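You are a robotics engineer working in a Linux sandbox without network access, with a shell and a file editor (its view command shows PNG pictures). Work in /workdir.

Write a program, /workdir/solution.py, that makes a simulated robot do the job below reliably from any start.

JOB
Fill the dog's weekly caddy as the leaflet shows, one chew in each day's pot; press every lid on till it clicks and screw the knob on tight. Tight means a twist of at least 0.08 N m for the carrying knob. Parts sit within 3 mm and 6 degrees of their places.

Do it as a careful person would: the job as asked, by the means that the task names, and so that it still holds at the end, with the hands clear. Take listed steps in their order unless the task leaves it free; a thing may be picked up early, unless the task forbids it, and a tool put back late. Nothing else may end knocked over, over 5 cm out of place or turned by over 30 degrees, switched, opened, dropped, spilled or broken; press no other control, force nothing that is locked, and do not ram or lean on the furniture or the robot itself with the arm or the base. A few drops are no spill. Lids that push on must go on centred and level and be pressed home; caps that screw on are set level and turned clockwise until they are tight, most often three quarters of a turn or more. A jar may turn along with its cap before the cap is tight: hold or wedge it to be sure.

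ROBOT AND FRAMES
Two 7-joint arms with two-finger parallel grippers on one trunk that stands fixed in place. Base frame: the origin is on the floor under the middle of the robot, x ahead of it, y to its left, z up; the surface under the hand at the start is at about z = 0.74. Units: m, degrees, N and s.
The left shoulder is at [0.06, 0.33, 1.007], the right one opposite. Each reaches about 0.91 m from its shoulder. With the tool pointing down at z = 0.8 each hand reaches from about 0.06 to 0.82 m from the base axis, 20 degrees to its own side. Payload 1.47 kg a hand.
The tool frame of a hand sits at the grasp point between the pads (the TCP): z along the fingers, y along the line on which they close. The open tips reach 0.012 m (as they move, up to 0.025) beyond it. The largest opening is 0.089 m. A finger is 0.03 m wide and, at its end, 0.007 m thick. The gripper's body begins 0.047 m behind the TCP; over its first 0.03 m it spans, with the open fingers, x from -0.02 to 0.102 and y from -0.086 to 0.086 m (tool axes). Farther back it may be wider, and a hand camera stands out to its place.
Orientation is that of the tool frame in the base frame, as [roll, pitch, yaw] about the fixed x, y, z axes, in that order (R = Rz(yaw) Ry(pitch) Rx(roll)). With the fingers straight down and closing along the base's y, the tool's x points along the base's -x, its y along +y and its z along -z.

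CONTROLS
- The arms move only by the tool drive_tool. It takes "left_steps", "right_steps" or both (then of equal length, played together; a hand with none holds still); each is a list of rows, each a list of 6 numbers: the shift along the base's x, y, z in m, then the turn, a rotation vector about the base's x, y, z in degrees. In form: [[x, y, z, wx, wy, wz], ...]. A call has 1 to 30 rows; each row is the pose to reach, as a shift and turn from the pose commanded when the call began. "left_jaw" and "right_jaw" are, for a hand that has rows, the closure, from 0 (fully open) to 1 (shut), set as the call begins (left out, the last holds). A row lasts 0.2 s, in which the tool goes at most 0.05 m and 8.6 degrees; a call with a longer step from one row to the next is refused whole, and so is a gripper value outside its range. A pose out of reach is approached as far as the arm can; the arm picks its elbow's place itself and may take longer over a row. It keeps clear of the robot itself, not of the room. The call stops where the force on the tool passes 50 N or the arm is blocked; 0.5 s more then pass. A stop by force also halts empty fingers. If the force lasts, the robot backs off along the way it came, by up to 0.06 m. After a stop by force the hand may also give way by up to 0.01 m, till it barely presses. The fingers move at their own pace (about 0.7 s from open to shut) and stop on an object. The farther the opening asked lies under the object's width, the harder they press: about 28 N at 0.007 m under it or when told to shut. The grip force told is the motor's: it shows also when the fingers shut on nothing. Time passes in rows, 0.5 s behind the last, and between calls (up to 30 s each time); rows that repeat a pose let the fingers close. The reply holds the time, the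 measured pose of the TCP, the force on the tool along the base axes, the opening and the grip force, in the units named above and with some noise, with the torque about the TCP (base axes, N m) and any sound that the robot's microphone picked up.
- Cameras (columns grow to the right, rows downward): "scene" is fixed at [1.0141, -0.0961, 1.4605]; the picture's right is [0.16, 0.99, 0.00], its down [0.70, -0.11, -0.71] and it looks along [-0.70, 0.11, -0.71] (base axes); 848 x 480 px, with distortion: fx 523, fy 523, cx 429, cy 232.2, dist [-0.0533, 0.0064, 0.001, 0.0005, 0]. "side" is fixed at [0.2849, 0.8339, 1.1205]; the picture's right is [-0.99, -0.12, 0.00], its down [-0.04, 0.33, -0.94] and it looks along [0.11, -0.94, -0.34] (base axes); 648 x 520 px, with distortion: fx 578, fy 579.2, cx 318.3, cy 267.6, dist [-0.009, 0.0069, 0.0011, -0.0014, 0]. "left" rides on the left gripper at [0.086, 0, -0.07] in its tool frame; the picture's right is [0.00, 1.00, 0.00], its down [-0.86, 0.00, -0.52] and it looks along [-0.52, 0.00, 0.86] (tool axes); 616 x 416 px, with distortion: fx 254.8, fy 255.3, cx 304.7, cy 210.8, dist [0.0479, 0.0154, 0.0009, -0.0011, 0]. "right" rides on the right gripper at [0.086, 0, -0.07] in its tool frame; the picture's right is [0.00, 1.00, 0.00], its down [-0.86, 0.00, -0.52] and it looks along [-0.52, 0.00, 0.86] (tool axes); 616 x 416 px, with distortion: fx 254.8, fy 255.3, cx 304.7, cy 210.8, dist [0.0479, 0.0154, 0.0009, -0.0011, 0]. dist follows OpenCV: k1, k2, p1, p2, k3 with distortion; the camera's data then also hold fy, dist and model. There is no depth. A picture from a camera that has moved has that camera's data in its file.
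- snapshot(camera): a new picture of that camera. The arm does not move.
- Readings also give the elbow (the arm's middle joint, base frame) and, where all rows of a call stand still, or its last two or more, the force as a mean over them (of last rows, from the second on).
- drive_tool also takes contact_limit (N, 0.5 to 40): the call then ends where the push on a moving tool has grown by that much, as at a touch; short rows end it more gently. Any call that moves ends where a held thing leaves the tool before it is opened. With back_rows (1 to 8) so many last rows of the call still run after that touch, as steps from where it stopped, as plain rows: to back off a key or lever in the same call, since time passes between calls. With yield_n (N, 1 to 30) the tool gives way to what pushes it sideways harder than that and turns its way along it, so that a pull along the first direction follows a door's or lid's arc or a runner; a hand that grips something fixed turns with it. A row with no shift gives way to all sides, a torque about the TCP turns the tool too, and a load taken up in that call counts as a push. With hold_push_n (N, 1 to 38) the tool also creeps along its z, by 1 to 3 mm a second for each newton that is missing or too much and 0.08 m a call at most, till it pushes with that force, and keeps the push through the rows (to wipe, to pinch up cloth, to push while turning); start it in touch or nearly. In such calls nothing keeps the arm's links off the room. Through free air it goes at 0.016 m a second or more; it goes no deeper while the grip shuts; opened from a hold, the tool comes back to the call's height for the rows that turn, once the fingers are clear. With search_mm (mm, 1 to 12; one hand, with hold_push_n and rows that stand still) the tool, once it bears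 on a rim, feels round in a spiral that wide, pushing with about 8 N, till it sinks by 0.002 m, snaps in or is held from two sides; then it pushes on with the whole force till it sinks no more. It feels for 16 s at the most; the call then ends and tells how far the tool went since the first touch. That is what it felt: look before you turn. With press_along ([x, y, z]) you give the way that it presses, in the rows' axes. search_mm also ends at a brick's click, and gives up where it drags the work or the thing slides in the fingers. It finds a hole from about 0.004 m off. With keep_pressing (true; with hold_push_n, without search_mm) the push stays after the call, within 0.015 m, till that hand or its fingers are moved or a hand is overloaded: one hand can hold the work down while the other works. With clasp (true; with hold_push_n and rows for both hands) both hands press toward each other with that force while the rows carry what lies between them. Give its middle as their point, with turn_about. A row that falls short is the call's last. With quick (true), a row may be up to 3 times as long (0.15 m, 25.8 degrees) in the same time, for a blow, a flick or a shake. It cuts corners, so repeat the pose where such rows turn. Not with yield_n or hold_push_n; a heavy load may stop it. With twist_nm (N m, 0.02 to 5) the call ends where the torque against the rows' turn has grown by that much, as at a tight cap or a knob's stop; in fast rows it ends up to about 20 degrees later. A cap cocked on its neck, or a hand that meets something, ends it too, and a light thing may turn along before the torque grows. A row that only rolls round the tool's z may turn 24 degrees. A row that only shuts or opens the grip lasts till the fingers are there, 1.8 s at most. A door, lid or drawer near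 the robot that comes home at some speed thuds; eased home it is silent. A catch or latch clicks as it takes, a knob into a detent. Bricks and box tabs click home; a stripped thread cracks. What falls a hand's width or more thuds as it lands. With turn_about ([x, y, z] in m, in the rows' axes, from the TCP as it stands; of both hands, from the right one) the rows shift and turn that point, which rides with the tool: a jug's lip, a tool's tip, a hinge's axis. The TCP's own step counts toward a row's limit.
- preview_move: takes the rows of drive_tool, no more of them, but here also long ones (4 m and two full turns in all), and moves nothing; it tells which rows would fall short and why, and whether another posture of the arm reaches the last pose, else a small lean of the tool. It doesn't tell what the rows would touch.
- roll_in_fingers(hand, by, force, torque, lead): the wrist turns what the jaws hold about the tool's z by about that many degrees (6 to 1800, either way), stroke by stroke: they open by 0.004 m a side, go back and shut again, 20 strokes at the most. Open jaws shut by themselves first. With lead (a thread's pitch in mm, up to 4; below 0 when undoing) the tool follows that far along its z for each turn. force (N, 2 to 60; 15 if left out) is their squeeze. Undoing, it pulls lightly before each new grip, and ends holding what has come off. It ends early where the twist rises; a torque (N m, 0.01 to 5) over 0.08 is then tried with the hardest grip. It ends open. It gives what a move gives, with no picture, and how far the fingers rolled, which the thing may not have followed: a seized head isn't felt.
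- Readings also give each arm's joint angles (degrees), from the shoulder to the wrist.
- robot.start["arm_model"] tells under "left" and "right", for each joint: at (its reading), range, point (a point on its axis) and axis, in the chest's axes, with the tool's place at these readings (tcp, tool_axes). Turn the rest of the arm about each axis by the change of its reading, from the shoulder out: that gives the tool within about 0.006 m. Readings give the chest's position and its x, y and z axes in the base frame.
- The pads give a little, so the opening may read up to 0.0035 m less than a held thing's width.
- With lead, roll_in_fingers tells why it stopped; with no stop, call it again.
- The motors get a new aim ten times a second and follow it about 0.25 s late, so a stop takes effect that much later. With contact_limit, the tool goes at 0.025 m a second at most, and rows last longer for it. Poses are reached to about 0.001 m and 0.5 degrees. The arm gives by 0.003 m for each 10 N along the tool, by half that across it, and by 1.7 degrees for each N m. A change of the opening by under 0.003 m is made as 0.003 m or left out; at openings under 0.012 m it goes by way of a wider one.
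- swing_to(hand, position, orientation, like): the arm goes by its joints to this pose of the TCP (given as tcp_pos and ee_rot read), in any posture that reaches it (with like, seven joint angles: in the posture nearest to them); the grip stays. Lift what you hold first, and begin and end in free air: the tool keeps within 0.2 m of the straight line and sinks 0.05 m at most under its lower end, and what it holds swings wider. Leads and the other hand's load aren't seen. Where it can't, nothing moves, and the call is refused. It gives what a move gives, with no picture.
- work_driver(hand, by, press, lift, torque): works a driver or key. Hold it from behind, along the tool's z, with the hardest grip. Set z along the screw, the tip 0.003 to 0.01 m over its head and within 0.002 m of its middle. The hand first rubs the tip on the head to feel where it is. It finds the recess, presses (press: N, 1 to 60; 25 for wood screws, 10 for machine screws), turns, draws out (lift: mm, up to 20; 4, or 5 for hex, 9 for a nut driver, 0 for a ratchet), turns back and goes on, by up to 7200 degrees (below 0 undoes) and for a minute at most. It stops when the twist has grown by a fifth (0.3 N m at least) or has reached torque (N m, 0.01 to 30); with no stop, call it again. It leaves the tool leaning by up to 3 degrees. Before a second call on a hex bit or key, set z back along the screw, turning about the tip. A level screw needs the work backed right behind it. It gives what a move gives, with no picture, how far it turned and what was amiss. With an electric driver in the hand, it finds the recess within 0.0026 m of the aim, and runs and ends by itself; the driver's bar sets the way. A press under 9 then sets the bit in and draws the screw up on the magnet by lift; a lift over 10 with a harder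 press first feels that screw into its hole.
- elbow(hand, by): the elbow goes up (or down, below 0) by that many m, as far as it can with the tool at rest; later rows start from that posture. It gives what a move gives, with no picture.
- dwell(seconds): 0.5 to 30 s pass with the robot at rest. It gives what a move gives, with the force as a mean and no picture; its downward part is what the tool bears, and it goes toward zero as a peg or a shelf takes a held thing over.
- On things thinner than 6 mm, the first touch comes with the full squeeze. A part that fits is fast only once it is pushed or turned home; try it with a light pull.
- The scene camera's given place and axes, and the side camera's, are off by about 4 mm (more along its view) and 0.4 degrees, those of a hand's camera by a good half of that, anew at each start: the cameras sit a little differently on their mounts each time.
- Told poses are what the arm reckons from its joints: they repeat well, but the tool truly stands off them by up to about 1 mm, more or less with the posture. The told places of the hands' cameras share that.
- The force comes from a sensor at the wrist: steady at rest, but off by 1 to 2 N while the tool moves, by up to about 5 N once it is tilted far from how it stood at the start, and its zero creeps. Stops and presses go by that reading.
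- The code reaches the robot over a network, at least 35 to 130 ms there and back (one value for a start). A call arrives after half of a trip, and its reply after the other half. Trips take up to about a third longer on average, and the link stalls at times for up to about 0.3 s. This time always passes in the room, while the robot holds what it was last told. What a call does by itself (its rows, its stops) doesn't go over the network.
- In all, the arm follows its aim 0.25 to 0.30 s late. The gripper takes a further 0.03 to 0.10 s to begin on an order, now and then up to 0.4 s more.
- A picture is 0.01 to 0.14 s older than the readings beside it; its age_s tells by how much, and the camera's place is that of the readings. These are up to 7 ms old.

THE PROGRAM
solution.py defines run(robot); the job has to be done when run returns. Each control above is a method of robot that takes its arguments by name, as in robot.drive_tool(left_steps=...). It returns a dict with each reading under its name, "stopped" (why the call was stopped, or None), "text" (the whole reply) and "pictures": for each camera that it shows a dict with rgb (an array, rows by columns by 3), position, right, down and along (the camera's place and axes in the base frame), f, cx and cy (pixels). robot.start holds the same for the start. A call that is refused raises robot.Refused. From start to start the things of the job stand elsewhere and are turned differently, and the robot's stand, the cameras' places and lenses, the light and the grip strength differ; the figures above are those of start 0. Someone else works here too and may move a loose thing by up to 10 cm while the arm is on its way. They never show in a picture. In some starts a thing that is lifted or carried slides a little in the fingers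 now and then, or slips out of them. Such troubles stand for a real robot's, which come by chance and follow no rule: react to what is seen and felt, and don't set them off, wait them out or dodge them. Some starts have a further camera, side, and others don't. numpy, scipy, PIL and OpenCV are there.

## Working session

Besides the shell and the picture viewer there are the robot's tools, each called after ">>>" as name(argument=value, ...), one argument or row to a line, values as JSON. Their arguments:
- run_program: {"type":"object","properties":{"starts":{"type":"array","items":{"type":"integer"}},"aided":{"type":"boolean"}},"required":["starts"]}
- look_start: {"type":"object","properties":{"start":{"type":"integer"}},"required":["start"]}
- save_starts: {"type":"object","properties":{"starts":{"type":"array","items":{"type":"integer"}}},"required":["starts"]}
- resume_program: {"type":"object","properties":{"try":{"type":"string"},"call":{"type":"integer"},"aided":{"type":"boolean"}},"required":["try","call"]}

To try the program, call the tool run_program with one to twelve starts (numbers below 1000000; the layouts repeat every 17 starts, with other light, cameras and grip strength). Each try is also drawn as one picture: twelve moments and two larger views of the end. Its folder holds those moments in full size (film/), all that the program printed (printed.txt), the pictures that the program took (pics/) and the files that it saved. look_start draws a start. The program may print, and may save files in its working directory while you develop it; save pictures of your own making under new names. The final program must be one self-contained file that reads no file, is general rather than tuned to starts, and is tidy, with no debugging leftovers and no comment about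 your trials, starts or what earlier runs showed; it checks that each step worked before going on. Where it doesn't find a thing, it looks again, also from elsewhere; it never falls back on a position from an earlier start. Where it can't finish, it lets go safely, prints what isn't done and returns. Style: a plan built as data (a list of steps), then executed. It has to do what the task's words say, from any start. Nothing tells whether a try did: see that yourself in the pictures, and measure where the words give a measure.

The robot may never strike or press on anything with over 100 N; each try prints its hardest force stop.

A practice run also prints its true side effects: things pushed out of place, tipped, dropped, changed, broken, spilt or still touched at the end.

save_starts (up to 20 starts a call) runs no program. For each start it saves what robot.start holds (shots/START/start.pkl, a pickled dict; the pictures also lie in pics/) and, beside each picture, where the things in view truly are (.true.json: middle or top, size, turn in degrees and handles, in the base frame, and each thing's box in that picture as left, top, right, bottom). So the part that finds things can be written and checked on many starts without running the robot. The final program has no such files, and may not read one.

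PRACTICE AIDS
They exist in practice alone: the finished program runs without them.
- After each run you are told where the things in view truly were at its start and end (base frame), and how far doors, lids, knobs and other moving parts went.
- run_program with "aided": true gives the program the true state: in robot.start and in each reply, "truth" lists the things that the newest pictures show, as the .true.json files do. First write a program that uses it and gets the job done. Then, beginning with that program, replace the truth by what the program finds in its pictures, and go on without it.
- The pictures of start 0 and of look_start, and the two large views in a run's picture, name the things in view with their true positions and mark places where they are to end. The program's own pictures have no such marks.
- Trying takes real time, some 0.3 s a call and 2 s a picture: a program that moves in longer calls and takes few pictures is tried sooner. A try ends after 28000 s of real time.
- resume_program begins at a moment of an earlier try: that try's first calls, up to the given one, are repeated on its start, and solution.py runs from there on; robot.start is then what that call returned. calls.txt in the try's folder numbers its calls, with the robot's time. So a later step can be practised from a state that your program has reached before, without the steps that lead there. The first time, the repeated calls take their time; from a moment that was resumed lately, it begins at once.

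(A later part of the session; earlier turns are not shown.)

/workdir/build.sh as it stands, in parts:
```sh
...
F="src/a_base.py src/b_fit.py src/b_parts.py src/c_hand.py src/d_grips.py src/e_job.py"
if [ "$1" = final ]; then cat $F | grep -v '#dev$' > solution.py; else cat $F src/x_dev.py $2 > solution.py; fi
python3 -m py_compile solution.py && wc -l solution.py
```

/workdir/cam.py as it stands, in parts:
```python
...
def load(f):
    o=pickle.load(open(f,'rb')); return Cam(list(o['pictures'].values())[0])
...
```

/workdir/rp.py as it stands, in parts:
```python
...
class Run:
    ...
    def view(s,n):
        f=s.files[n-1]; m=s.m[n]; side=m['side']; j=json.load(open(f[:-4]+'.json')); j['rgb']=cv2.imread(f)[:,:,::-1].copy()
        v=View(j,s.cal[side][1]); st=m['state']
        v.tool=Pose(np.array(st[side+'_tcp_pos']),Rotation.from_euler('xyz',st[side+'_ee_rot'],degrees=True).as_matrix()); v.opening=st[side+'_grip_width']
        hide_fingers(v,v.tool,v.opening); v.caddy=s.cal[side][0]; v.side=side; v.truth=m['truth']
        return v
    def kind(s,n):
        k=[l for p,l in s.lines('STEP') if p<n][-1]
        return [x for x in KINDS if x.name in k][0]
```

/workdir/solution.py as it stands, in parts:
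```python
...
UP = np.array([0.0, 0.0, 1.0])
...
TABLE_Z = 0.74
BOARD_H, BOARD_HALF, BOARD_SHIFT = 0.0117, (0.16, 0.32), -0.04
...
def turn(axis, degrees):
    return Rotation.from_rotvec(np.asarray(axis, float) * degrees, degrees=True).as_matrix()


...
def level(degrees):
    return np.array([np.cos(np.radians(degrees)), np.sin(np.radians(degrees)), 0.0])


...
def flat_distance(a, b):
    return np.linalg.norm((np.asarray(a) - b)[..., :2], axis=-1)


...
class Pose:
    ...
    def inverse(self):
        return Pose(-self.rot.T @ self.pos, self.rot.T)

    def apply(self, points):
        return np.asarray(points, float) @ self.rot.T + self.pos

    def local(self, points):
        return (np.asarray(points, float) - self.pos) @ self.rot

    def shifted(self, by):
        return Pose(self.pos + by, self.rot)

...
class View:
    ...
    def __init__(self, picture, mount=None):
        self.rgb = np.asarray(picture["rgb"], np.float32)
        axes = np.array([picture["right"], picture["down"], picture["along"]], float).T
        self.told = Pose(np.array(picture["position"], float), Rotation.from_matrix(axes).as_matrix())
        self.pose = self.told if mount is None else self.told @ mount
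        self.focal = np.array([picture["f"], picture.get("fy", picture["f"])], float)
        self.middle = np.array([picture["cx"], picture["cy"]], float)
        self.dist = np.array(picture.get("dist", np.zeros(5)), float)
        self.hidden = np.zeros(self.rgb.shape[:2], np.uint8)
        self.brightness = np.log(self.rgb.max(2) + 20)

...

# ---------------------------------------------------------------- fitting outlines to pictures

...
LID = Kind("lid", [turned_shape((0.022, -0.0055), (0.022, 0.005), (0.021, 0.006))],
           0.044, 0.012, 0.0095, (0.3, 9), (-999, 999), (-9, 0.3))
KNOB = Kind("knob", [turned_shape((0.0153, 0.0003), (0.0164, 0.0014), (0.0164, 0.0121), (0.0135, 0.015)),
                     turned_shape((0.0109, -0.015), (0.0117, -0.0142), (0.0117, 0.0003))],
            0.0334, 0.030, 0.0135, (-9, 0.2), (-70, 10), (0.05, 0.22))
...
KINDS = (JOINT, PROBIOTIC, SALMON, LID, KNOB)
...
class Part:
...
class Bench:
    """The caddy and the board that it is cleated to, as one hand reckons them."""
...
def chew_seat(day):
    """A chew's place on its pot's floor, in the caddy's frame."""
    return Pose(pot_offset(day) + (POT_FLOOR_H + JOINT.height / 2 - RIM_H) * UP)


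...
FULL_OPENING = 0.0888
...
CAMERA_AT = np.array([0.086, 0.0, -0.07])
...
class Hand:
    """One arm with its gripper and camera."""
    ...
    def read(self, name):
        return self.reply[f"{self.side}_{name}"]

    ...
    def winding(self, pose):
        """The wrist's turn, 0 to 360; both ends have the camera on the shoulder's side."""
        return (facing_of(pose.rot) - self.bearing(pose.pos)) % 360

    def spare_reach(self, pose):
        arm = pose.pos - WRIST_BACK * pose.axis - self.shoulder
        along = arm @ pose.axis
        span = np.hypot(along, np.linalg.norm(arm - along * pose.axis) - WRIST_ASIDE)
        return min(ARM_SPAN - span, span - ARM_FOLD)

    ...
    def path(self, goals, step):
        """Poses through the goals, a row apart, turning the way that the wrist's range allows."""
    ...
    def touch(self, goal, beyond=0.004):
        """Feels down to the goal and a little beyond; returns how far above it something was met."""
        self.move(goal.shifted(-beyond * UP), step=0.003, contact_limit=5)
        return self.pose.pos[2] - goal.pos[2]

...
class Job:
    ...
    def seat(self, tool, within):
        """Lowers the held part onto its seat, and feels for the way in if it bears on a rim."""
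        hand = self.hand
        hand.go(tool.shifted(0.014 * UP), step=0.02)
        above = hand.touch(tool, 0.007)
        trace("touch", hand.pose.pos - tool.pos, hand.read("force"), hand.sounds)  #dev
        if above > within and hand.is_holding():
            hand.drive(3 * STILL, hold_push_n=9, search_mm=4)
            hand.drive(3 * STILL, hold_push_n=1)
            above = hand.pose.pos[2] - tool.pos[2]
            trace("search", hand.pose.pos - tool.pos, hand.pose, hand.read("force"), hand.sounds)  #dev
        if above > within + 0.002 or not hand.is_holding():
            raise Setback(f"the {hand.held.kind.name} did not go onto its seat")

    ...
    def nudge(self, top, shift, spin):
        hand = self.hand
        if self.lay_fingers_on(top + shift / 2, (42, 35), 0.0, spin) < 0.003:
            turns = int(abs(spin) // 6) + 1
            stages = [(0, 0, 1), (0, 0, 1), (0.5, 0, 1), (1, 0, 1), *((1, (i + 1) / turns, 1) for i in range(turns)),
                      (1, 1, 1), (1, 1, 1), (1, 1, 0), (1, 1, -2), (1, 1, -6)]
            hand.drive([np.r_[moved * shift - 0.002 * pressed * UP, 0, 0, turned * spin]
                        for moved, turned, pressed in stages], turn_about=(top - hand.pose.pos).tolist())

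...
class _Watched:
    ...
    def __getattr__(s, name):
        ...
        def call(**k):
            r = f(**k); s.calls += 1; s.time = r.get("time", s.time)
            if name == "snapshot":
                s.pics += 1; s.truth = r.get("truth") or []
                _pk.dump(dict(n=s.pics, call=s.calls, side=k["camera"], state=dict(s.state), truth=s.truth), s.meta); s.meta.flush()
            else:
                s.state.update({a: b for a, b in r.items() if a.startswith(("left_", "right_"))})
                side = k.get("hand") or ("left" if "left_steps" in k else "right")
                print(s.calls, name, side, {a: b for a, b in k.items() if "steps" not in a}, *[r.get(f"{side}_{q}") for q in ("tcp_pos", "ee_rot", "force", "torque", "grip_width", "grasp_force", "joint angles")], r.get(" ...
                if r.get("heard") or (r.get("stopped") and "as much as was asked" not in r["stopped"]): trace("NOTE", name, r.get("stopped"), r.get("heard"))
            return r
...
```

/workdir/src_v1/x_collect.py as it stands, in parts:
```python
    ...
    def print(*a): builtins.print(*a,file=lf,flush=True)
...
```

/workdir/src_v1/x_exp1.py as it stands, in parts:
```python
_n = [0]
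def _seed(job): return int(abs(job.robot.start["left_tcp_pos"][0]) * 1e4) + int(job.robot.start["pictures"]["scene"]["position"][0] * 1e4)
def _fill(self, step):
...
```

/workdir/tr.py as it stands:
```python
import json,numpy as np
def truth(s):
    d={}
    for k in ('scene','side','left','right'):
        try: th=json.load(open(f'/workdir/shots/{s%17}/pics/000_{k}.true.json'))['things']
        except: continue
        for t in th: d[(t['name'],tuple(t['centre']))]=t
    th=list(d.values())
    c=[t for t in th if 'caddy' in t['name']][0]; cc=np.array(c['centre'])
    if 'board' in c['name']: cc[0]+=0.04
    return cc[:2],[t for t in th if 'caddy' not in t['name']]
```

```bash
cd /workdir && cat > mock.py <<'E'
"""kinematic mock with perfect vision: checks plan logic / python errors on the 17 layouts"""
import sys,os,pickle,time,numpy as np
sys.path.insert(0,'/workdir')
from tr import truth
os.makedirs('/tmp/mock',exist_ok=True); src=open('/workdir/solution.py').read(); st0=pickle.load(open('/workdir/shots/0/start.pkl','rb')); os.chdir('/tmp/mock')
def one(s,fault=None,seed=0):
    G={'__name__':'sol'}; import types; m=types.ModuleType('sol'); sys.modules['sol']=m; G=m.__dict__; exec(compile(src,'solution.py','exec'),G); globals().update({k:v for k,v in G.items() if not k.startswith('__')})
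    rng=np.random.default_rng(seed+s); cc,th=truth(s); caddy=Pose(np.r_[cc,TABLE_Z]); bench=Bench(caddy); parts=[]
    for t in th:
        k=[k for k in KINDS if k.name in t['name']][0]; c=np.array(t['centre']); rot=turn(UP,t['yaw'])
        if k is LID and t['tilt']>5:
            l=bench.board.local(c); way=np.array([np.sign(l[0]),0,0]) if abs(l[0])-0.16>abs(l[1])-0.32 else np.array([0,np.sign(l[1]),0])
            rot=turn(np.cross(UP,way),t['tilt'])
        if k is KNOB and t['tilt']>5: rot=turn(level(40+40*seed),73)
        parts.append(Part(k,Pose(c,rot)))
    class R:
        Refused=type('Refused',(Exception,),{}); start=st0
        def __init__(r):
            r.s={k:v for k,v in st0.items() if k!='pictures'}; r.held={}; r.t=0; r.turns=0; r.notes=[]; r.touched=None
        def pose(r,h): return Pose(np.array(r.s[h+'_tcp_pos']),Rotation.from_euler('xyz',r.s[h+'_ee_rot'],degrees=True).as_matrix())
        def put(r,h,p):
            H=Hand(r,h); r.s[h+'_tcp_pos']=list(p.pos); r.s[h+'_ee_rot']=list(Rotation.from_matrix(p.rot).as_euler('xyz',degrees=True))
            r.s[h+'_joint angles']=[0]*6+[H.sign*(H.winding(p)-180)]
            if H.spare_reach(p)<0: r.notes.append(f'reach{H.spare_reach(p):.3f}')
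            if h in r.held: r.held[h][0].pose=p@r.held[h][1]
        def out(r,**k): return dict(dict(r.s,stopped=None,time=r.t,heard=None),**k)
        def drive_tool(r,**k):
            h='left' if 'left_steps' in k else 'right'; rows=np.array(k[h+'_steps']); p=r.pose(h); assert len(rows)<=30,len(rows)
            d=np.diff(np.r_[np.zeros((1,6)),rows],axis=0); assert np.linalg.norm(d[:,:3],axis=1).max()<=0.05
            rr=Rotation.from_rotvec(np.r_[np.zeros((1,3)),rows[:,3:]],degrees=True); assert np.degrees((rr[1:]*rr[:-1].inv()).magnitude()).max()<=8.6
            r.t+=0.2*len(rows)+0.7; heard=None
            if h+'_jaw' in k:
                op=FULL_OPENING*(1-k[h+'_jaw']); tip=p.apply([0,0,0.022]); near=[q for q in parts if np.linalg.norm(q.pose.pos-tip)<0.014 and op<q.kind.width]
                if near: r.held[h]=(near[0],p.inverse()@near[0].pose); op=near[0].kind.width
                elif h in r.held:
                    q=r.held.pop(h)[0]
                    if q.kind.is_chew and flat_distance(q.pose.pos,caddy.pos)<0.08: q.pose=Pose(np.r_[q.pose.pos[:2]+rng.normal(0,0.002,2),0.778],turn(UP,rng.normal(0,15)))
                r.s[h+'_grip_width']=op
            a=np.array(k.get('turn_about',[0,0,0])); rot=turn(rows[-1,3:],1)
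            if 'turn_about' in k:
                q=min(parts,key=lambda q:np.linalg.norm(q.pose.pos-p.pos-a)); q.pose=Pose(q.pose.pos+rows[-1,:3]*[1,1,0],rot@q.pose.rot)
            new=Pose(p.pos+a-rot@a+rows[-1,:3],rot@p.rot)
            if 'contact_limit' in k and rows[-1,2]<0 and flat_distance(new.pos,caddy.pos)<0.1 and not(h in r.held and r.held[h][0].kind.is_chew): new=new.shifted(UP*(0.007 if h in r.held else 0.004))
            r.put(h,new)
            if fault=='slip' and h in r.held and np.linalg.norm(rows[-1,:3])>0.08 and rng.random()<0.25:
                q=r.held.pop(h)[0]; q.pose=Pose(np.r_[p.pos[:2]+rng.normal(0,0.01,2),TABLE_Z+BOARD_H+q.kind.height/2]); r.s[h+'_grip_width']-=0.007
                return r.out(stopped='the held thing left the tool')
            if k.get('hold_push_n',0)>25 and (fault!='nosnap' or rng.random()<0.3): heard='snap'
            r.s[h+'_torque']=[0,0,r.s[h+'_torque'][2]+0.03 if h in r.held and rows[-1,5]==-2 else 0]
            return r.out(heard=heard)
        def swing_to(r,hand,position,orientation,like): r.put(hand,Pose(np.array(position),Rotation.from_euler('xyz',orientation,degrees=True).as_matrix())); return r.out()
        def roll_in_fingers(r,**k): r.turns+=1; r.t+=28; return r.out(stopped='twist' if r.turns>5 else None)
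        def snapshot(r,camera):
            pic=dict(st0['pictures'][camera])
            if camera!='scene': pic['position']=r.pose(camera).apply(CAMERA_AT)
            return dict(pictures={camera:pic})
    robot=R(); near=lambda pos,k: min((q for q in parts if q.kind is k),key=lambda q:np.linalg.norm(q.pose.pos-pos))
    def inpot(v,c,day,k):
        seat=c@chew_seat(day); q=near(seat.pos,k); return q.pose,float(np.linalg.norm(q.pose.pos-seat.pos)<0.012)
    G.update(spot_caddy=lambda v:caddy,calibrate=lambda v,c:(Pose(np.zeros(3)),caddy,1.0),measure_tones=lambda *a:None,hide_fingers=lambda *a:None,
        spot_parts=lambda v,b,*a,**k:[Part(q.kind,Pose(q.pose.pos)) for q in parts if flat_distance(q.pose.pos,v.pose.pos)<1.1*(v.pose.pos[2]-0.75) and flat_distance(q.pose.pos,caddy.pos)>0.1],
        locate=lambda vs,p,b:(near(p.pose.pos,p.kind).pose,1.0),locate_held=lambda v,t,p:(copy(p.pose),1.0),refit_caddy=lambda v,c,cl:caddy,locate_in_pot=inpot)
    t0=time.time(); G['run'](robot); log=open('log.txt').read()
    ok=sum(flat_distance(q.pose.pos,caddy.pos)<0.07 for q in parts)
    print(s,'placed',ok,'t',round(robot.t),'cpu',round(time.time()-t0),'staged',log.count(' False '),'L/R',log.count('grip left'),log.count('grip right'),robot.notes,[l.split('SETBACK')[1][:90] for l in log.splitlines() if 'SETBACK' in l][:4])
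    if 'Traceback' in log: print(log[log.index('Traceback'):][:1200])
if __name__=='__main__':
    for s in (eval(sys.argv[1]) if len(sys.argv)>1 else range(17)): one(s,*sys.argv[2:3])
E
python3 mock.py 2>&1 | tail -40
```

```text
0 placed 15 t 701 cpu 3 staged 0 L/R 8 7 [] []
1 placed 15 t 687 cpu 3 staged 0 L/R 8 7 [] []
2 placed 15 t 730 cpu 4 staged 2 L/R 11 6 [] []
Not done: put a probiotic chew in the Fri pot (the right hand has no way to grip the probiotic chew)
Not done: square up the Fri chew (an earlier step failed)
Not done: press a lid on the Fri pot (an earlier step failed)
3 placed 13 t 643 cpu 3 staged 0 L/R 5 8 [] [" put a probiotic chew in the Fri pot Setback('the right hand has no way to grip the probio", " put a probiotic chew in the Fri pot Setback('the right hand has no way to grip the probio", " put a probiotic chew in the Fri pot Setback('the right hand has no way to grip the probio", " put a probiotic chew in the Fri pot Setback('the right hand has no way to grip the probio"]
4 placed 15 t 693 cpu 3 staged 0 L/R 8 7 [] []
Not done: press a lid on the Sun pot (the right hand has no way to grip the lid)
5 placed 14 t 656 cpu 3 staged 0 L/R 6 8 [] [" press a lid on the Sun pot Setback('the right hand has no way to grip the lid')", " press a lid on the Sun pot Setback('the right hand has no way to grip the lid')", " press a lid on the Sun pot Setback('the right hand has no way to grip the lid')", " press a lid on the Sun pot Setback('the right hand has no way to grip the lid')"]
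6 placed 15 t 702 cpu 3 staged 0 L/R 8 7 [] []
7 placed 15 t 703 cpu 3 staged 0 L/R 3 12 [] []
8 placed 15 t 693 cpu 3 staged 0 L/R 2 13 [] []
9 placed 15 t 708 cpu 4 staged 1 L/R 9 7 [] []
10 placed 15 t 663 cpu 3 staged 0 L/R 10 5 [] []
Not done: put a joint chew in the Sat pot (the left hand has no way to grip the joint chew)
Not done: square up the Sat chew (an earlier step failed)
Not done: press a lid on the Sat pot (an earlier step failed)
11 placed 13 t 644 cpu 4 staged 1 L/R 9 5 [] [" put a joint chew in the Sat pot Setback('the left hand has no way to grip the joint chew'", " put a joint chew in the Sat pot Setback('the left hand has no way to grip the joint chew'", " put a joint chew in the Sat pot Setback('the left hand has no way to grip the joint chew'", " put a joint chew in the Sat pot Setback('the left hand has no way to grip the joint chew'"]
12 placed 15 t 674 cpu 3 staged 0 L/R 7 8 [] []
13 placed 15 t 697 cpu 3 staged 0 L/R 4 11 [] []
14 placed 15 t 679 cpu 3 staged 0 L/R 7 8 [] []
15 placed 15 t 717 cpu 3 staged 1 L/R 4 12 [] []
16 placed 15 t 678 cpu 3 staged 0 L/R 7 8 ['reach-0.003'] []
```

```bash
cd /workdir && ls && wc -l src/*.py && cat build.sh
```

```text
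__pycache__
build.sh
cam.py
ed.py
ld.py
leaf.py
lib.py
lib0.py
ls.py
mock.py
pics
rp.py
runs
seats.pkl
shots
solution.py
src
src_v1
start0
t1.py
t10.py
t2.py
t3.py
t4.py
t5.py
t6.py
t7.py
t8.py
t9.py
tr.py
v
  179 src/a_base.py
   97 src/b_fit.py
  310 src/b_parts.py
  200 src/c_hand.py
  174 src/d_grips.py
  548 src/e_job.py
   33 src/x_collect.py
   57 src/x_dev.py
   77 src/x_exp1.py
   68 src/x_exp2.py
 1743 total
#!/bin/bash
# build.sh dev|final
cd /workdir
F="src/a_base.py src/b_fit.py src/b_parts.py src/c_hand.py src/d_grips.py src/e_job.py"
if [ "$1" = final ]; then cat $F | grep -v '#dev$' > solution.py; else cat $F src/x_dev.py $2 > solution.py; fi
python3 -m py_compile solution.py && wc -l solution.py
```

```bash
cd /workdir && cat src/a_base.py src/b_fit.py
```

```text
"""Fills the weekly chew caddy: seven chews, seven lids, then the carrying knob."""
from copy import copy
from dataclasses import dataclass, field
from itertools import product

import cv2
import numpy as np
from scipy import ndimage
from scipy.optimize import least_squares
from scipy.spatial.transform import Rotation

UP = np.array([0.0, 0.0, 1.0])
TOOL_DOWN = np.diag([-1.0, 1.0, -1.0])

# The kit, in metres. Heights count from the table top.
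TABLE_Z = 0.74
BOARD_H, BOARD_HALF, BOARD_SHIFT = 0.0117, (0.16, 0.32), -0.04
BASE_R, BASE_H = 0.092, 0.028
RING_R, POT_R, POT_INNER_R, RIM_H, POT_FLOOR_H = 0.064, 0.0185, 0.0153, 0.0532, 0.0295
POST_R, STUD_H = 0.009, 0.075
DAYS = ("Mon", "Tue", "Wed", "Thu", "Fri", "Sat", "Sun")
POT_HUES = {"Mon": (0, 0.6), "Tue": (25, 0.72), "Wed": (52, 0.6),
            "Fri": (172, 0.45), "Sat": (220, 0.5), "Sun": (272, 0.35)}  # hue, least saturation


# ---------------------------------------------------------------- geometry

def turn(axis, degrees):
    return Rotation.from_rotvec(np.asarray(axis, float) * degrees, degrees=True).as_matrix()


def unit(v):
    return v / np.maximum(np.linalg.norm(v, axis=-1, keepdims=True), 1e-12)


def heading(v):
    return np.degrees(np.arctan2(v[1], v[0]))


def level(degrees):
    return np.array([np.cos(np.radians(degrees)), np.sin(np.radians(degrees)), 0.0])


def wrap(degrees, period=360.0):
    return (degrees + period / 2) % period - period / 2


def angle_between(a, b):
    return np.degrees(np.arccos(np.clip(unit(a) @ unit(b), -1, 1)))


def swing(a, b):
    """The smallest rotation that takes direction a to direction b."""
    axis = np.cross(a, b)
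    if np.linalg.norm(axis) < 1e-9:
        axis = np.cross(a, np.roll(a, 1) + [0.1, 0.2, 0.3])
    return turn(unit(axis), angle_between(a, b))


def circle(radius, z=0.0, n=48):
    a = np.arange(n) * 2 * np.pi / n
    return np.c_[radius * np.cos(a), radius * np.sin(a), np.full(n, z)]


def flat_distance(a, b):
    return np.linalg.norm((np.asarray(a) - b)[..., :2], axis=-1)


@dataclass
class Pose:
    pos: np.ndarray
    rot: np.ndarray = field(default_factory=lambda: np.eye(3))

    def __matmul__(self, other):
        return Pose(self.pos + self.rot @ other.pos, self.rot @ other.rot)

    def inverse(self):
        return Pose(-self.rot.T @ self.pos, self.rot.T)

    def apply(self, points):
        return np.asarray(points, float) @ self.rot.T + self.pos

    def local(self, points):
        return (np.asarray(points, float) - self.pos) @ self.rot

    def shifted(self, by):
        return Pose(self.pos + by, self.rot)

    def at_height(self, z):
        return Pose(np.r_[self.pos[:2], z], self.rot)

    def nudged(self, step):
        """Shifted by step[:3] (mm) and turned by step[3:] (degrees) in the outer frame."""
        return Pose(self.pos + step[:3] / 1000, turn(step[3:], 1) @ self.rot)

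    def is_near(self, other, distance, degrees):
        return bool(np.linalg.norm(self.pos - other.pos) < distance
                    and np.trace(self.rot.T @ other.rot) > 1 + 2 * np.cos(np.radians(degrees)))

    @property
    def axis(self):
        return self.rot[:, 2]


class View:
    """A picture with the pose and the lens of the camera that took it."""

    def __init__(self, picture, mount=None):
        self.rgb = np.asarray(picture["rgb"], np.float32)
        axes = np.array([picture["right"], picture["down"], picture["along"]], float).T
        self.told = Pose(np.array(picture["position"], float), Rotation.from_matrix(axes).as_matrix())
        self.pose = self.told if mount is None else self.told @ mount
        self.focal = np.array([picture["f"], picture.get("fy", picture["f"])], float)
        self.middle = np.array([picture["cx"], picture["cy"]], float)
        self.dist = np.array(picture.get("dist", np.zeros(5)), float)
        self.hidden = np.zeros(self.rgb.shape[:2], np.uint8)
        self.brightness = np.log(self.rgb.max(2) + 20)

    def project(self, points, pose=None):
        q = (pose or self.pose).local(points)
        xy = np.clip(q[..., :2] / np.maximum(q[..., 2:], 1e-4), -1.6, 1.6)
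        x, y = xy[..., 0], xy[..., 1]
        k1, k2, p1, p2, k3 = self.dist
        r2 = x * x + y * y
        gain = 1 + r2 * (k1 + r2 * (k2 + r2 * k3))
        bent = np.stack([x * gain + 2 * p1 * x * y + p2 * (r2 + 2 * x * x),
                         y * gain + p1 * (r2 + 2 * y * y) + 2 * p2 * x * y], -1)
        return np.where(q[..., 2:] > 1e-3, bent * self.focal + self.middle, -1e4)

    def on_plane(self, pixels, z):
        pixels = np.asarray(pixels, float)
        lens = np.array([[self.focal[0], 0, self.middle[0]], [0, self.focal[1], self.middle[1]], [0, 0, 1]])
        xy = cv2.undistortPointsIter(pixels.reshape(-1, 1, 2), lens, self.dist, None, None,
                                     (cv2.TERM_CRITERIA_COUNT, 20, 0)).reshape(-1, 2)
        rays = np.c_[xy, np.ones(len(xy))] @ self.pose.rot.T
        points = self.pose.pos + rays * ((z - self.pose.pos[2]) / np.minimum(rays[:, 2:], -1e-3))
        return points.reshape(pixels.shape[:-1] + (3,))

    def sample(self, pixels, image=None):
        pixels = np.asarray(pixels, np.float32)
        image = self.rgb if image is None else image
        return cv2.remap(image, pixels[..., 0], pixels[..., 1], cv2.INTER_LINEAR)

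    def shows(self, pixels):
        height, width = self.hidden.shape
        u, v = np.round(pixels[..., 0]).astype(int), np.round(pixels[..., 1]).astype(int)
        inside = (u >= 1) & (u < width - 1) & (v >= 1) & (v < height - 1)
        return inside & (self.hidden[np.clip(v, 0, height - 1), np.clip(u, 0, width - 1)] == 0)


# ---------------------------------------------------------------- the caddy

def pot_offset(day):
    """A pot's rim centre in the caddy's frame, which lies on the table under the post."""
    return RING_R * level(180 - DAYS.index(day) * 360 / len(DAYS)) + RIM_H * UP


def spot_caddy(views):
    """The caddy's rough pose, from where its ring of coloured pots shows; None if it doesn't."""
    cell = 0.004
    xs, ys = np.arange(0.1, 1.0, cell), np.arange(-0.6, 0.6, cell)
    grid = np.stack(np.meshgrid(xs, ys, [TABLE_Z + RIM_H - 0.004], indexing="ij"), -1)[:, :, 0]
    shares = {day: np.zeros(grid.shape[:2]) for day in POT_HUES}
    for view in views:
        hsv = cv2.cvtColor(view.sample(view.project(grid)) / 255, cv2.COLOR_RGB2HSV)
        for day, (hue, saturation) in POT_HUES.items():
            match = (abs(wrap(hsv[..., 0] - hue)) < 16) & (hsv[..., 1] > saturation) & (hsv[..., 2] > 0.1)
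            near = ndimage.gaussian_filter(match.astype(float), 0.011 / cell)
            around = ndimage.gaussian_filter(match.astype(float), 0.03 / cell)
            shares[day] += np.maximum(near - around, 0)
    best_score, best = 0.2, None
    for yaw in range(-180, 180, 6):
        rot = turn(UP, yaw)
        score = np.mean([np.sqrt(np.roll(share, -np.round(rot @ pot_offset(day) / cell).astype(int)[:2], (0, 1)))
                         for day, share in shares.items()], 0) ** 2
        i, j = np.unravel_index(score.argmax(), score.shape)
        if score[i, j] > best_score:
            best_score, best = score[i, j], Pose(np.array([xs[i], ys[j], TABLE_Z]), rot)
    return best


# ---------------------------------------------------------------- fitting outlines to pictures

@dataclass
class Edges:
    """Points of a model and where their edges were found in a view."""
    view: View
    points: np.ndarray
    normals: np.ndarray
    found: np.ndarray
    clear: np.ndarray

    def misses(self, pose, camera=None):
        return ((self.view.project(pose.apply(self.points), camera) - self.found) * self.normals).sum(1)

    def errors(self, pose, camera=None):
        return self.misses(pose, camera)[self.clear]


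def find_edges(view, pose, points, normals, reach, image, least):
    """Looks along each normal for the steepest fall of `image` (any change, if it has colours)."""
    pixels = view.project(pose.apply(points))
    shown = view.shows(pixels) & view.shows(pixels + 2 * normals) & view.shows(pixels - 2 * normals)
    points, normals, pixels = points[shown], normals[shown], pixels[shown]
    if not len(points):
        return Edges(view, points, normals, pixels, np.zeros(0, bool))
    steps = np.arange(-reach - 2, reach + 2.01, 0.5)
    tangents = normals[:, ::-1] * [1, -1]
    lines = pixels[:, None] + steps[:, None] * normals[:, None]
    profile = np.mean([view.sample(lines + k * tangents[:, None], image) for k in (-1, 0, 1)], 0)
    slope = 2 * ndimage.gaussian_filter1d(profile, 1.2, axis=1, order=1, mode="nearest")
    slope = np.linalg.norm(slope, axis=2) if slope.ndim == 3 else -slope
    peaks = (slope > np.roll(slope, 1, 1)) & (slope >= np.roll(slope, -1, 1)) & (abs(steps) <= reach)
    best = (np.where(peaks, slope, 0) * np.exp(-0.5 * (steps / reach) ** 2)).argmax(1).clip(1, len(steps) - 2)
    before, at, after = (slope[np.arange(len(best)), best + k] for k in (-1, 0, 1))
    offset = steps[best] + 0.25 * np.clip((before - after) / np.minimum(before - 2 * at + after, -1e-9), -2, 2)
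    clear = peaks[np.arange(len(best)), best] & (at > least)
    return Edges(view, points, normals, pixels + offset[:, None] * normals, clear)


def rim_edges(view, caddy, day, reach):
    """The inner edge of an open pot's bright rim."""
    points = circle(POT_INNER_R, n=32) + pot_offset(day)
    pixels = view.project(caddy.apply(points))
    along = np.roll(pixels, -1, 0) - np.roll(pixels, 1, 0)
    normals = unit(along[:, ::-1] * [1, -1])
    normals *= np.sign(((pixels.mean(0) - pixels) * normals).sum(1))[:, None]
    return find_edges(view, caddy, points, normals, reach, view.brightness, 0.04)


def solve(errors, spreads, scale=0.4):
    """The small step that makes the errors (pixels) least; spreads says how far each value may go."""
    spreads = np.asarray(spreads, float)
    free = spreads > 0

    def step(values):
        full = np.zeros(len(spreads))
        full[free] = values
        return full

    def costs(values):
        e = errors(step(values)) / scale
        return np.r_[np.sign(e) * np.sqrt(np.log1p(e * e)), values / spreads[free]]

    return step(least_squares(costs, np.zeros(free.sum()), method="lm", x_scale=1.0, max_nfev=150,
                              xtol=1e-3, ftol=1e-4).x)


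def agreement(edges, pose, within=1.0):
    """How many of the looked-for edge points lie on the model, and their share."""
    good = sum((abs(e.errors(pose)) < within).sum() for e in edges)
    return good, good / max(1, sum(len(e.clear) for e in edges))


def calibrate(views, caddy):
    """The camera's true seat on the hand and the caddy's pose, from several views of the open pots."""
    placed = []
    for view in views:
        pose = caddy
        for reach in (8, 6, 3):
            edges = [rim_edges(view, pose, day, reach) for day in DAYS]
            pose = pose.nudged(solve(lambda s: np.concatenate([e.errors(pose.nudged(s)) for e in edges]),
                                     [10, 10, 5, 1, 1, 5], reach / 4))
        placed.append(pose)
    edges = [rim_edges(view, pose, day, 2) for view, pose in zip(views, placed) for day in DAYS]
    edges = [Edges(v, *(np.concatenate([getattr(e, name) for e in edges if e.view is v])
                        for name in ("points", "normals", "found", "clear"))) for v in views]
    seat, start = Pose(np.zeros(3)), Pose(np.r_[placed[0].pos[:2], TABLE_Z], turn(UP, heading(placed[0].rot[:, 0])))
    for scale in (3, 0.4):
        step = solve(lambda s: np.concatenate([e.errors(start.nudged(s[:6]), e.view.told @ seat.nudged(s[6:]))
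                                               for e in edges]),
                     [20, 20, 0, 0, 0, 10, 5, 5, 5, 0.5, 0.5, 0.5], scale)
        start, seat = start.nudged(step[:6]), seat.nudged(step[6:])
    for view in views:
        view.pose = view.told @ seat
    return seat, start, agreement(edges, start)[1]
```

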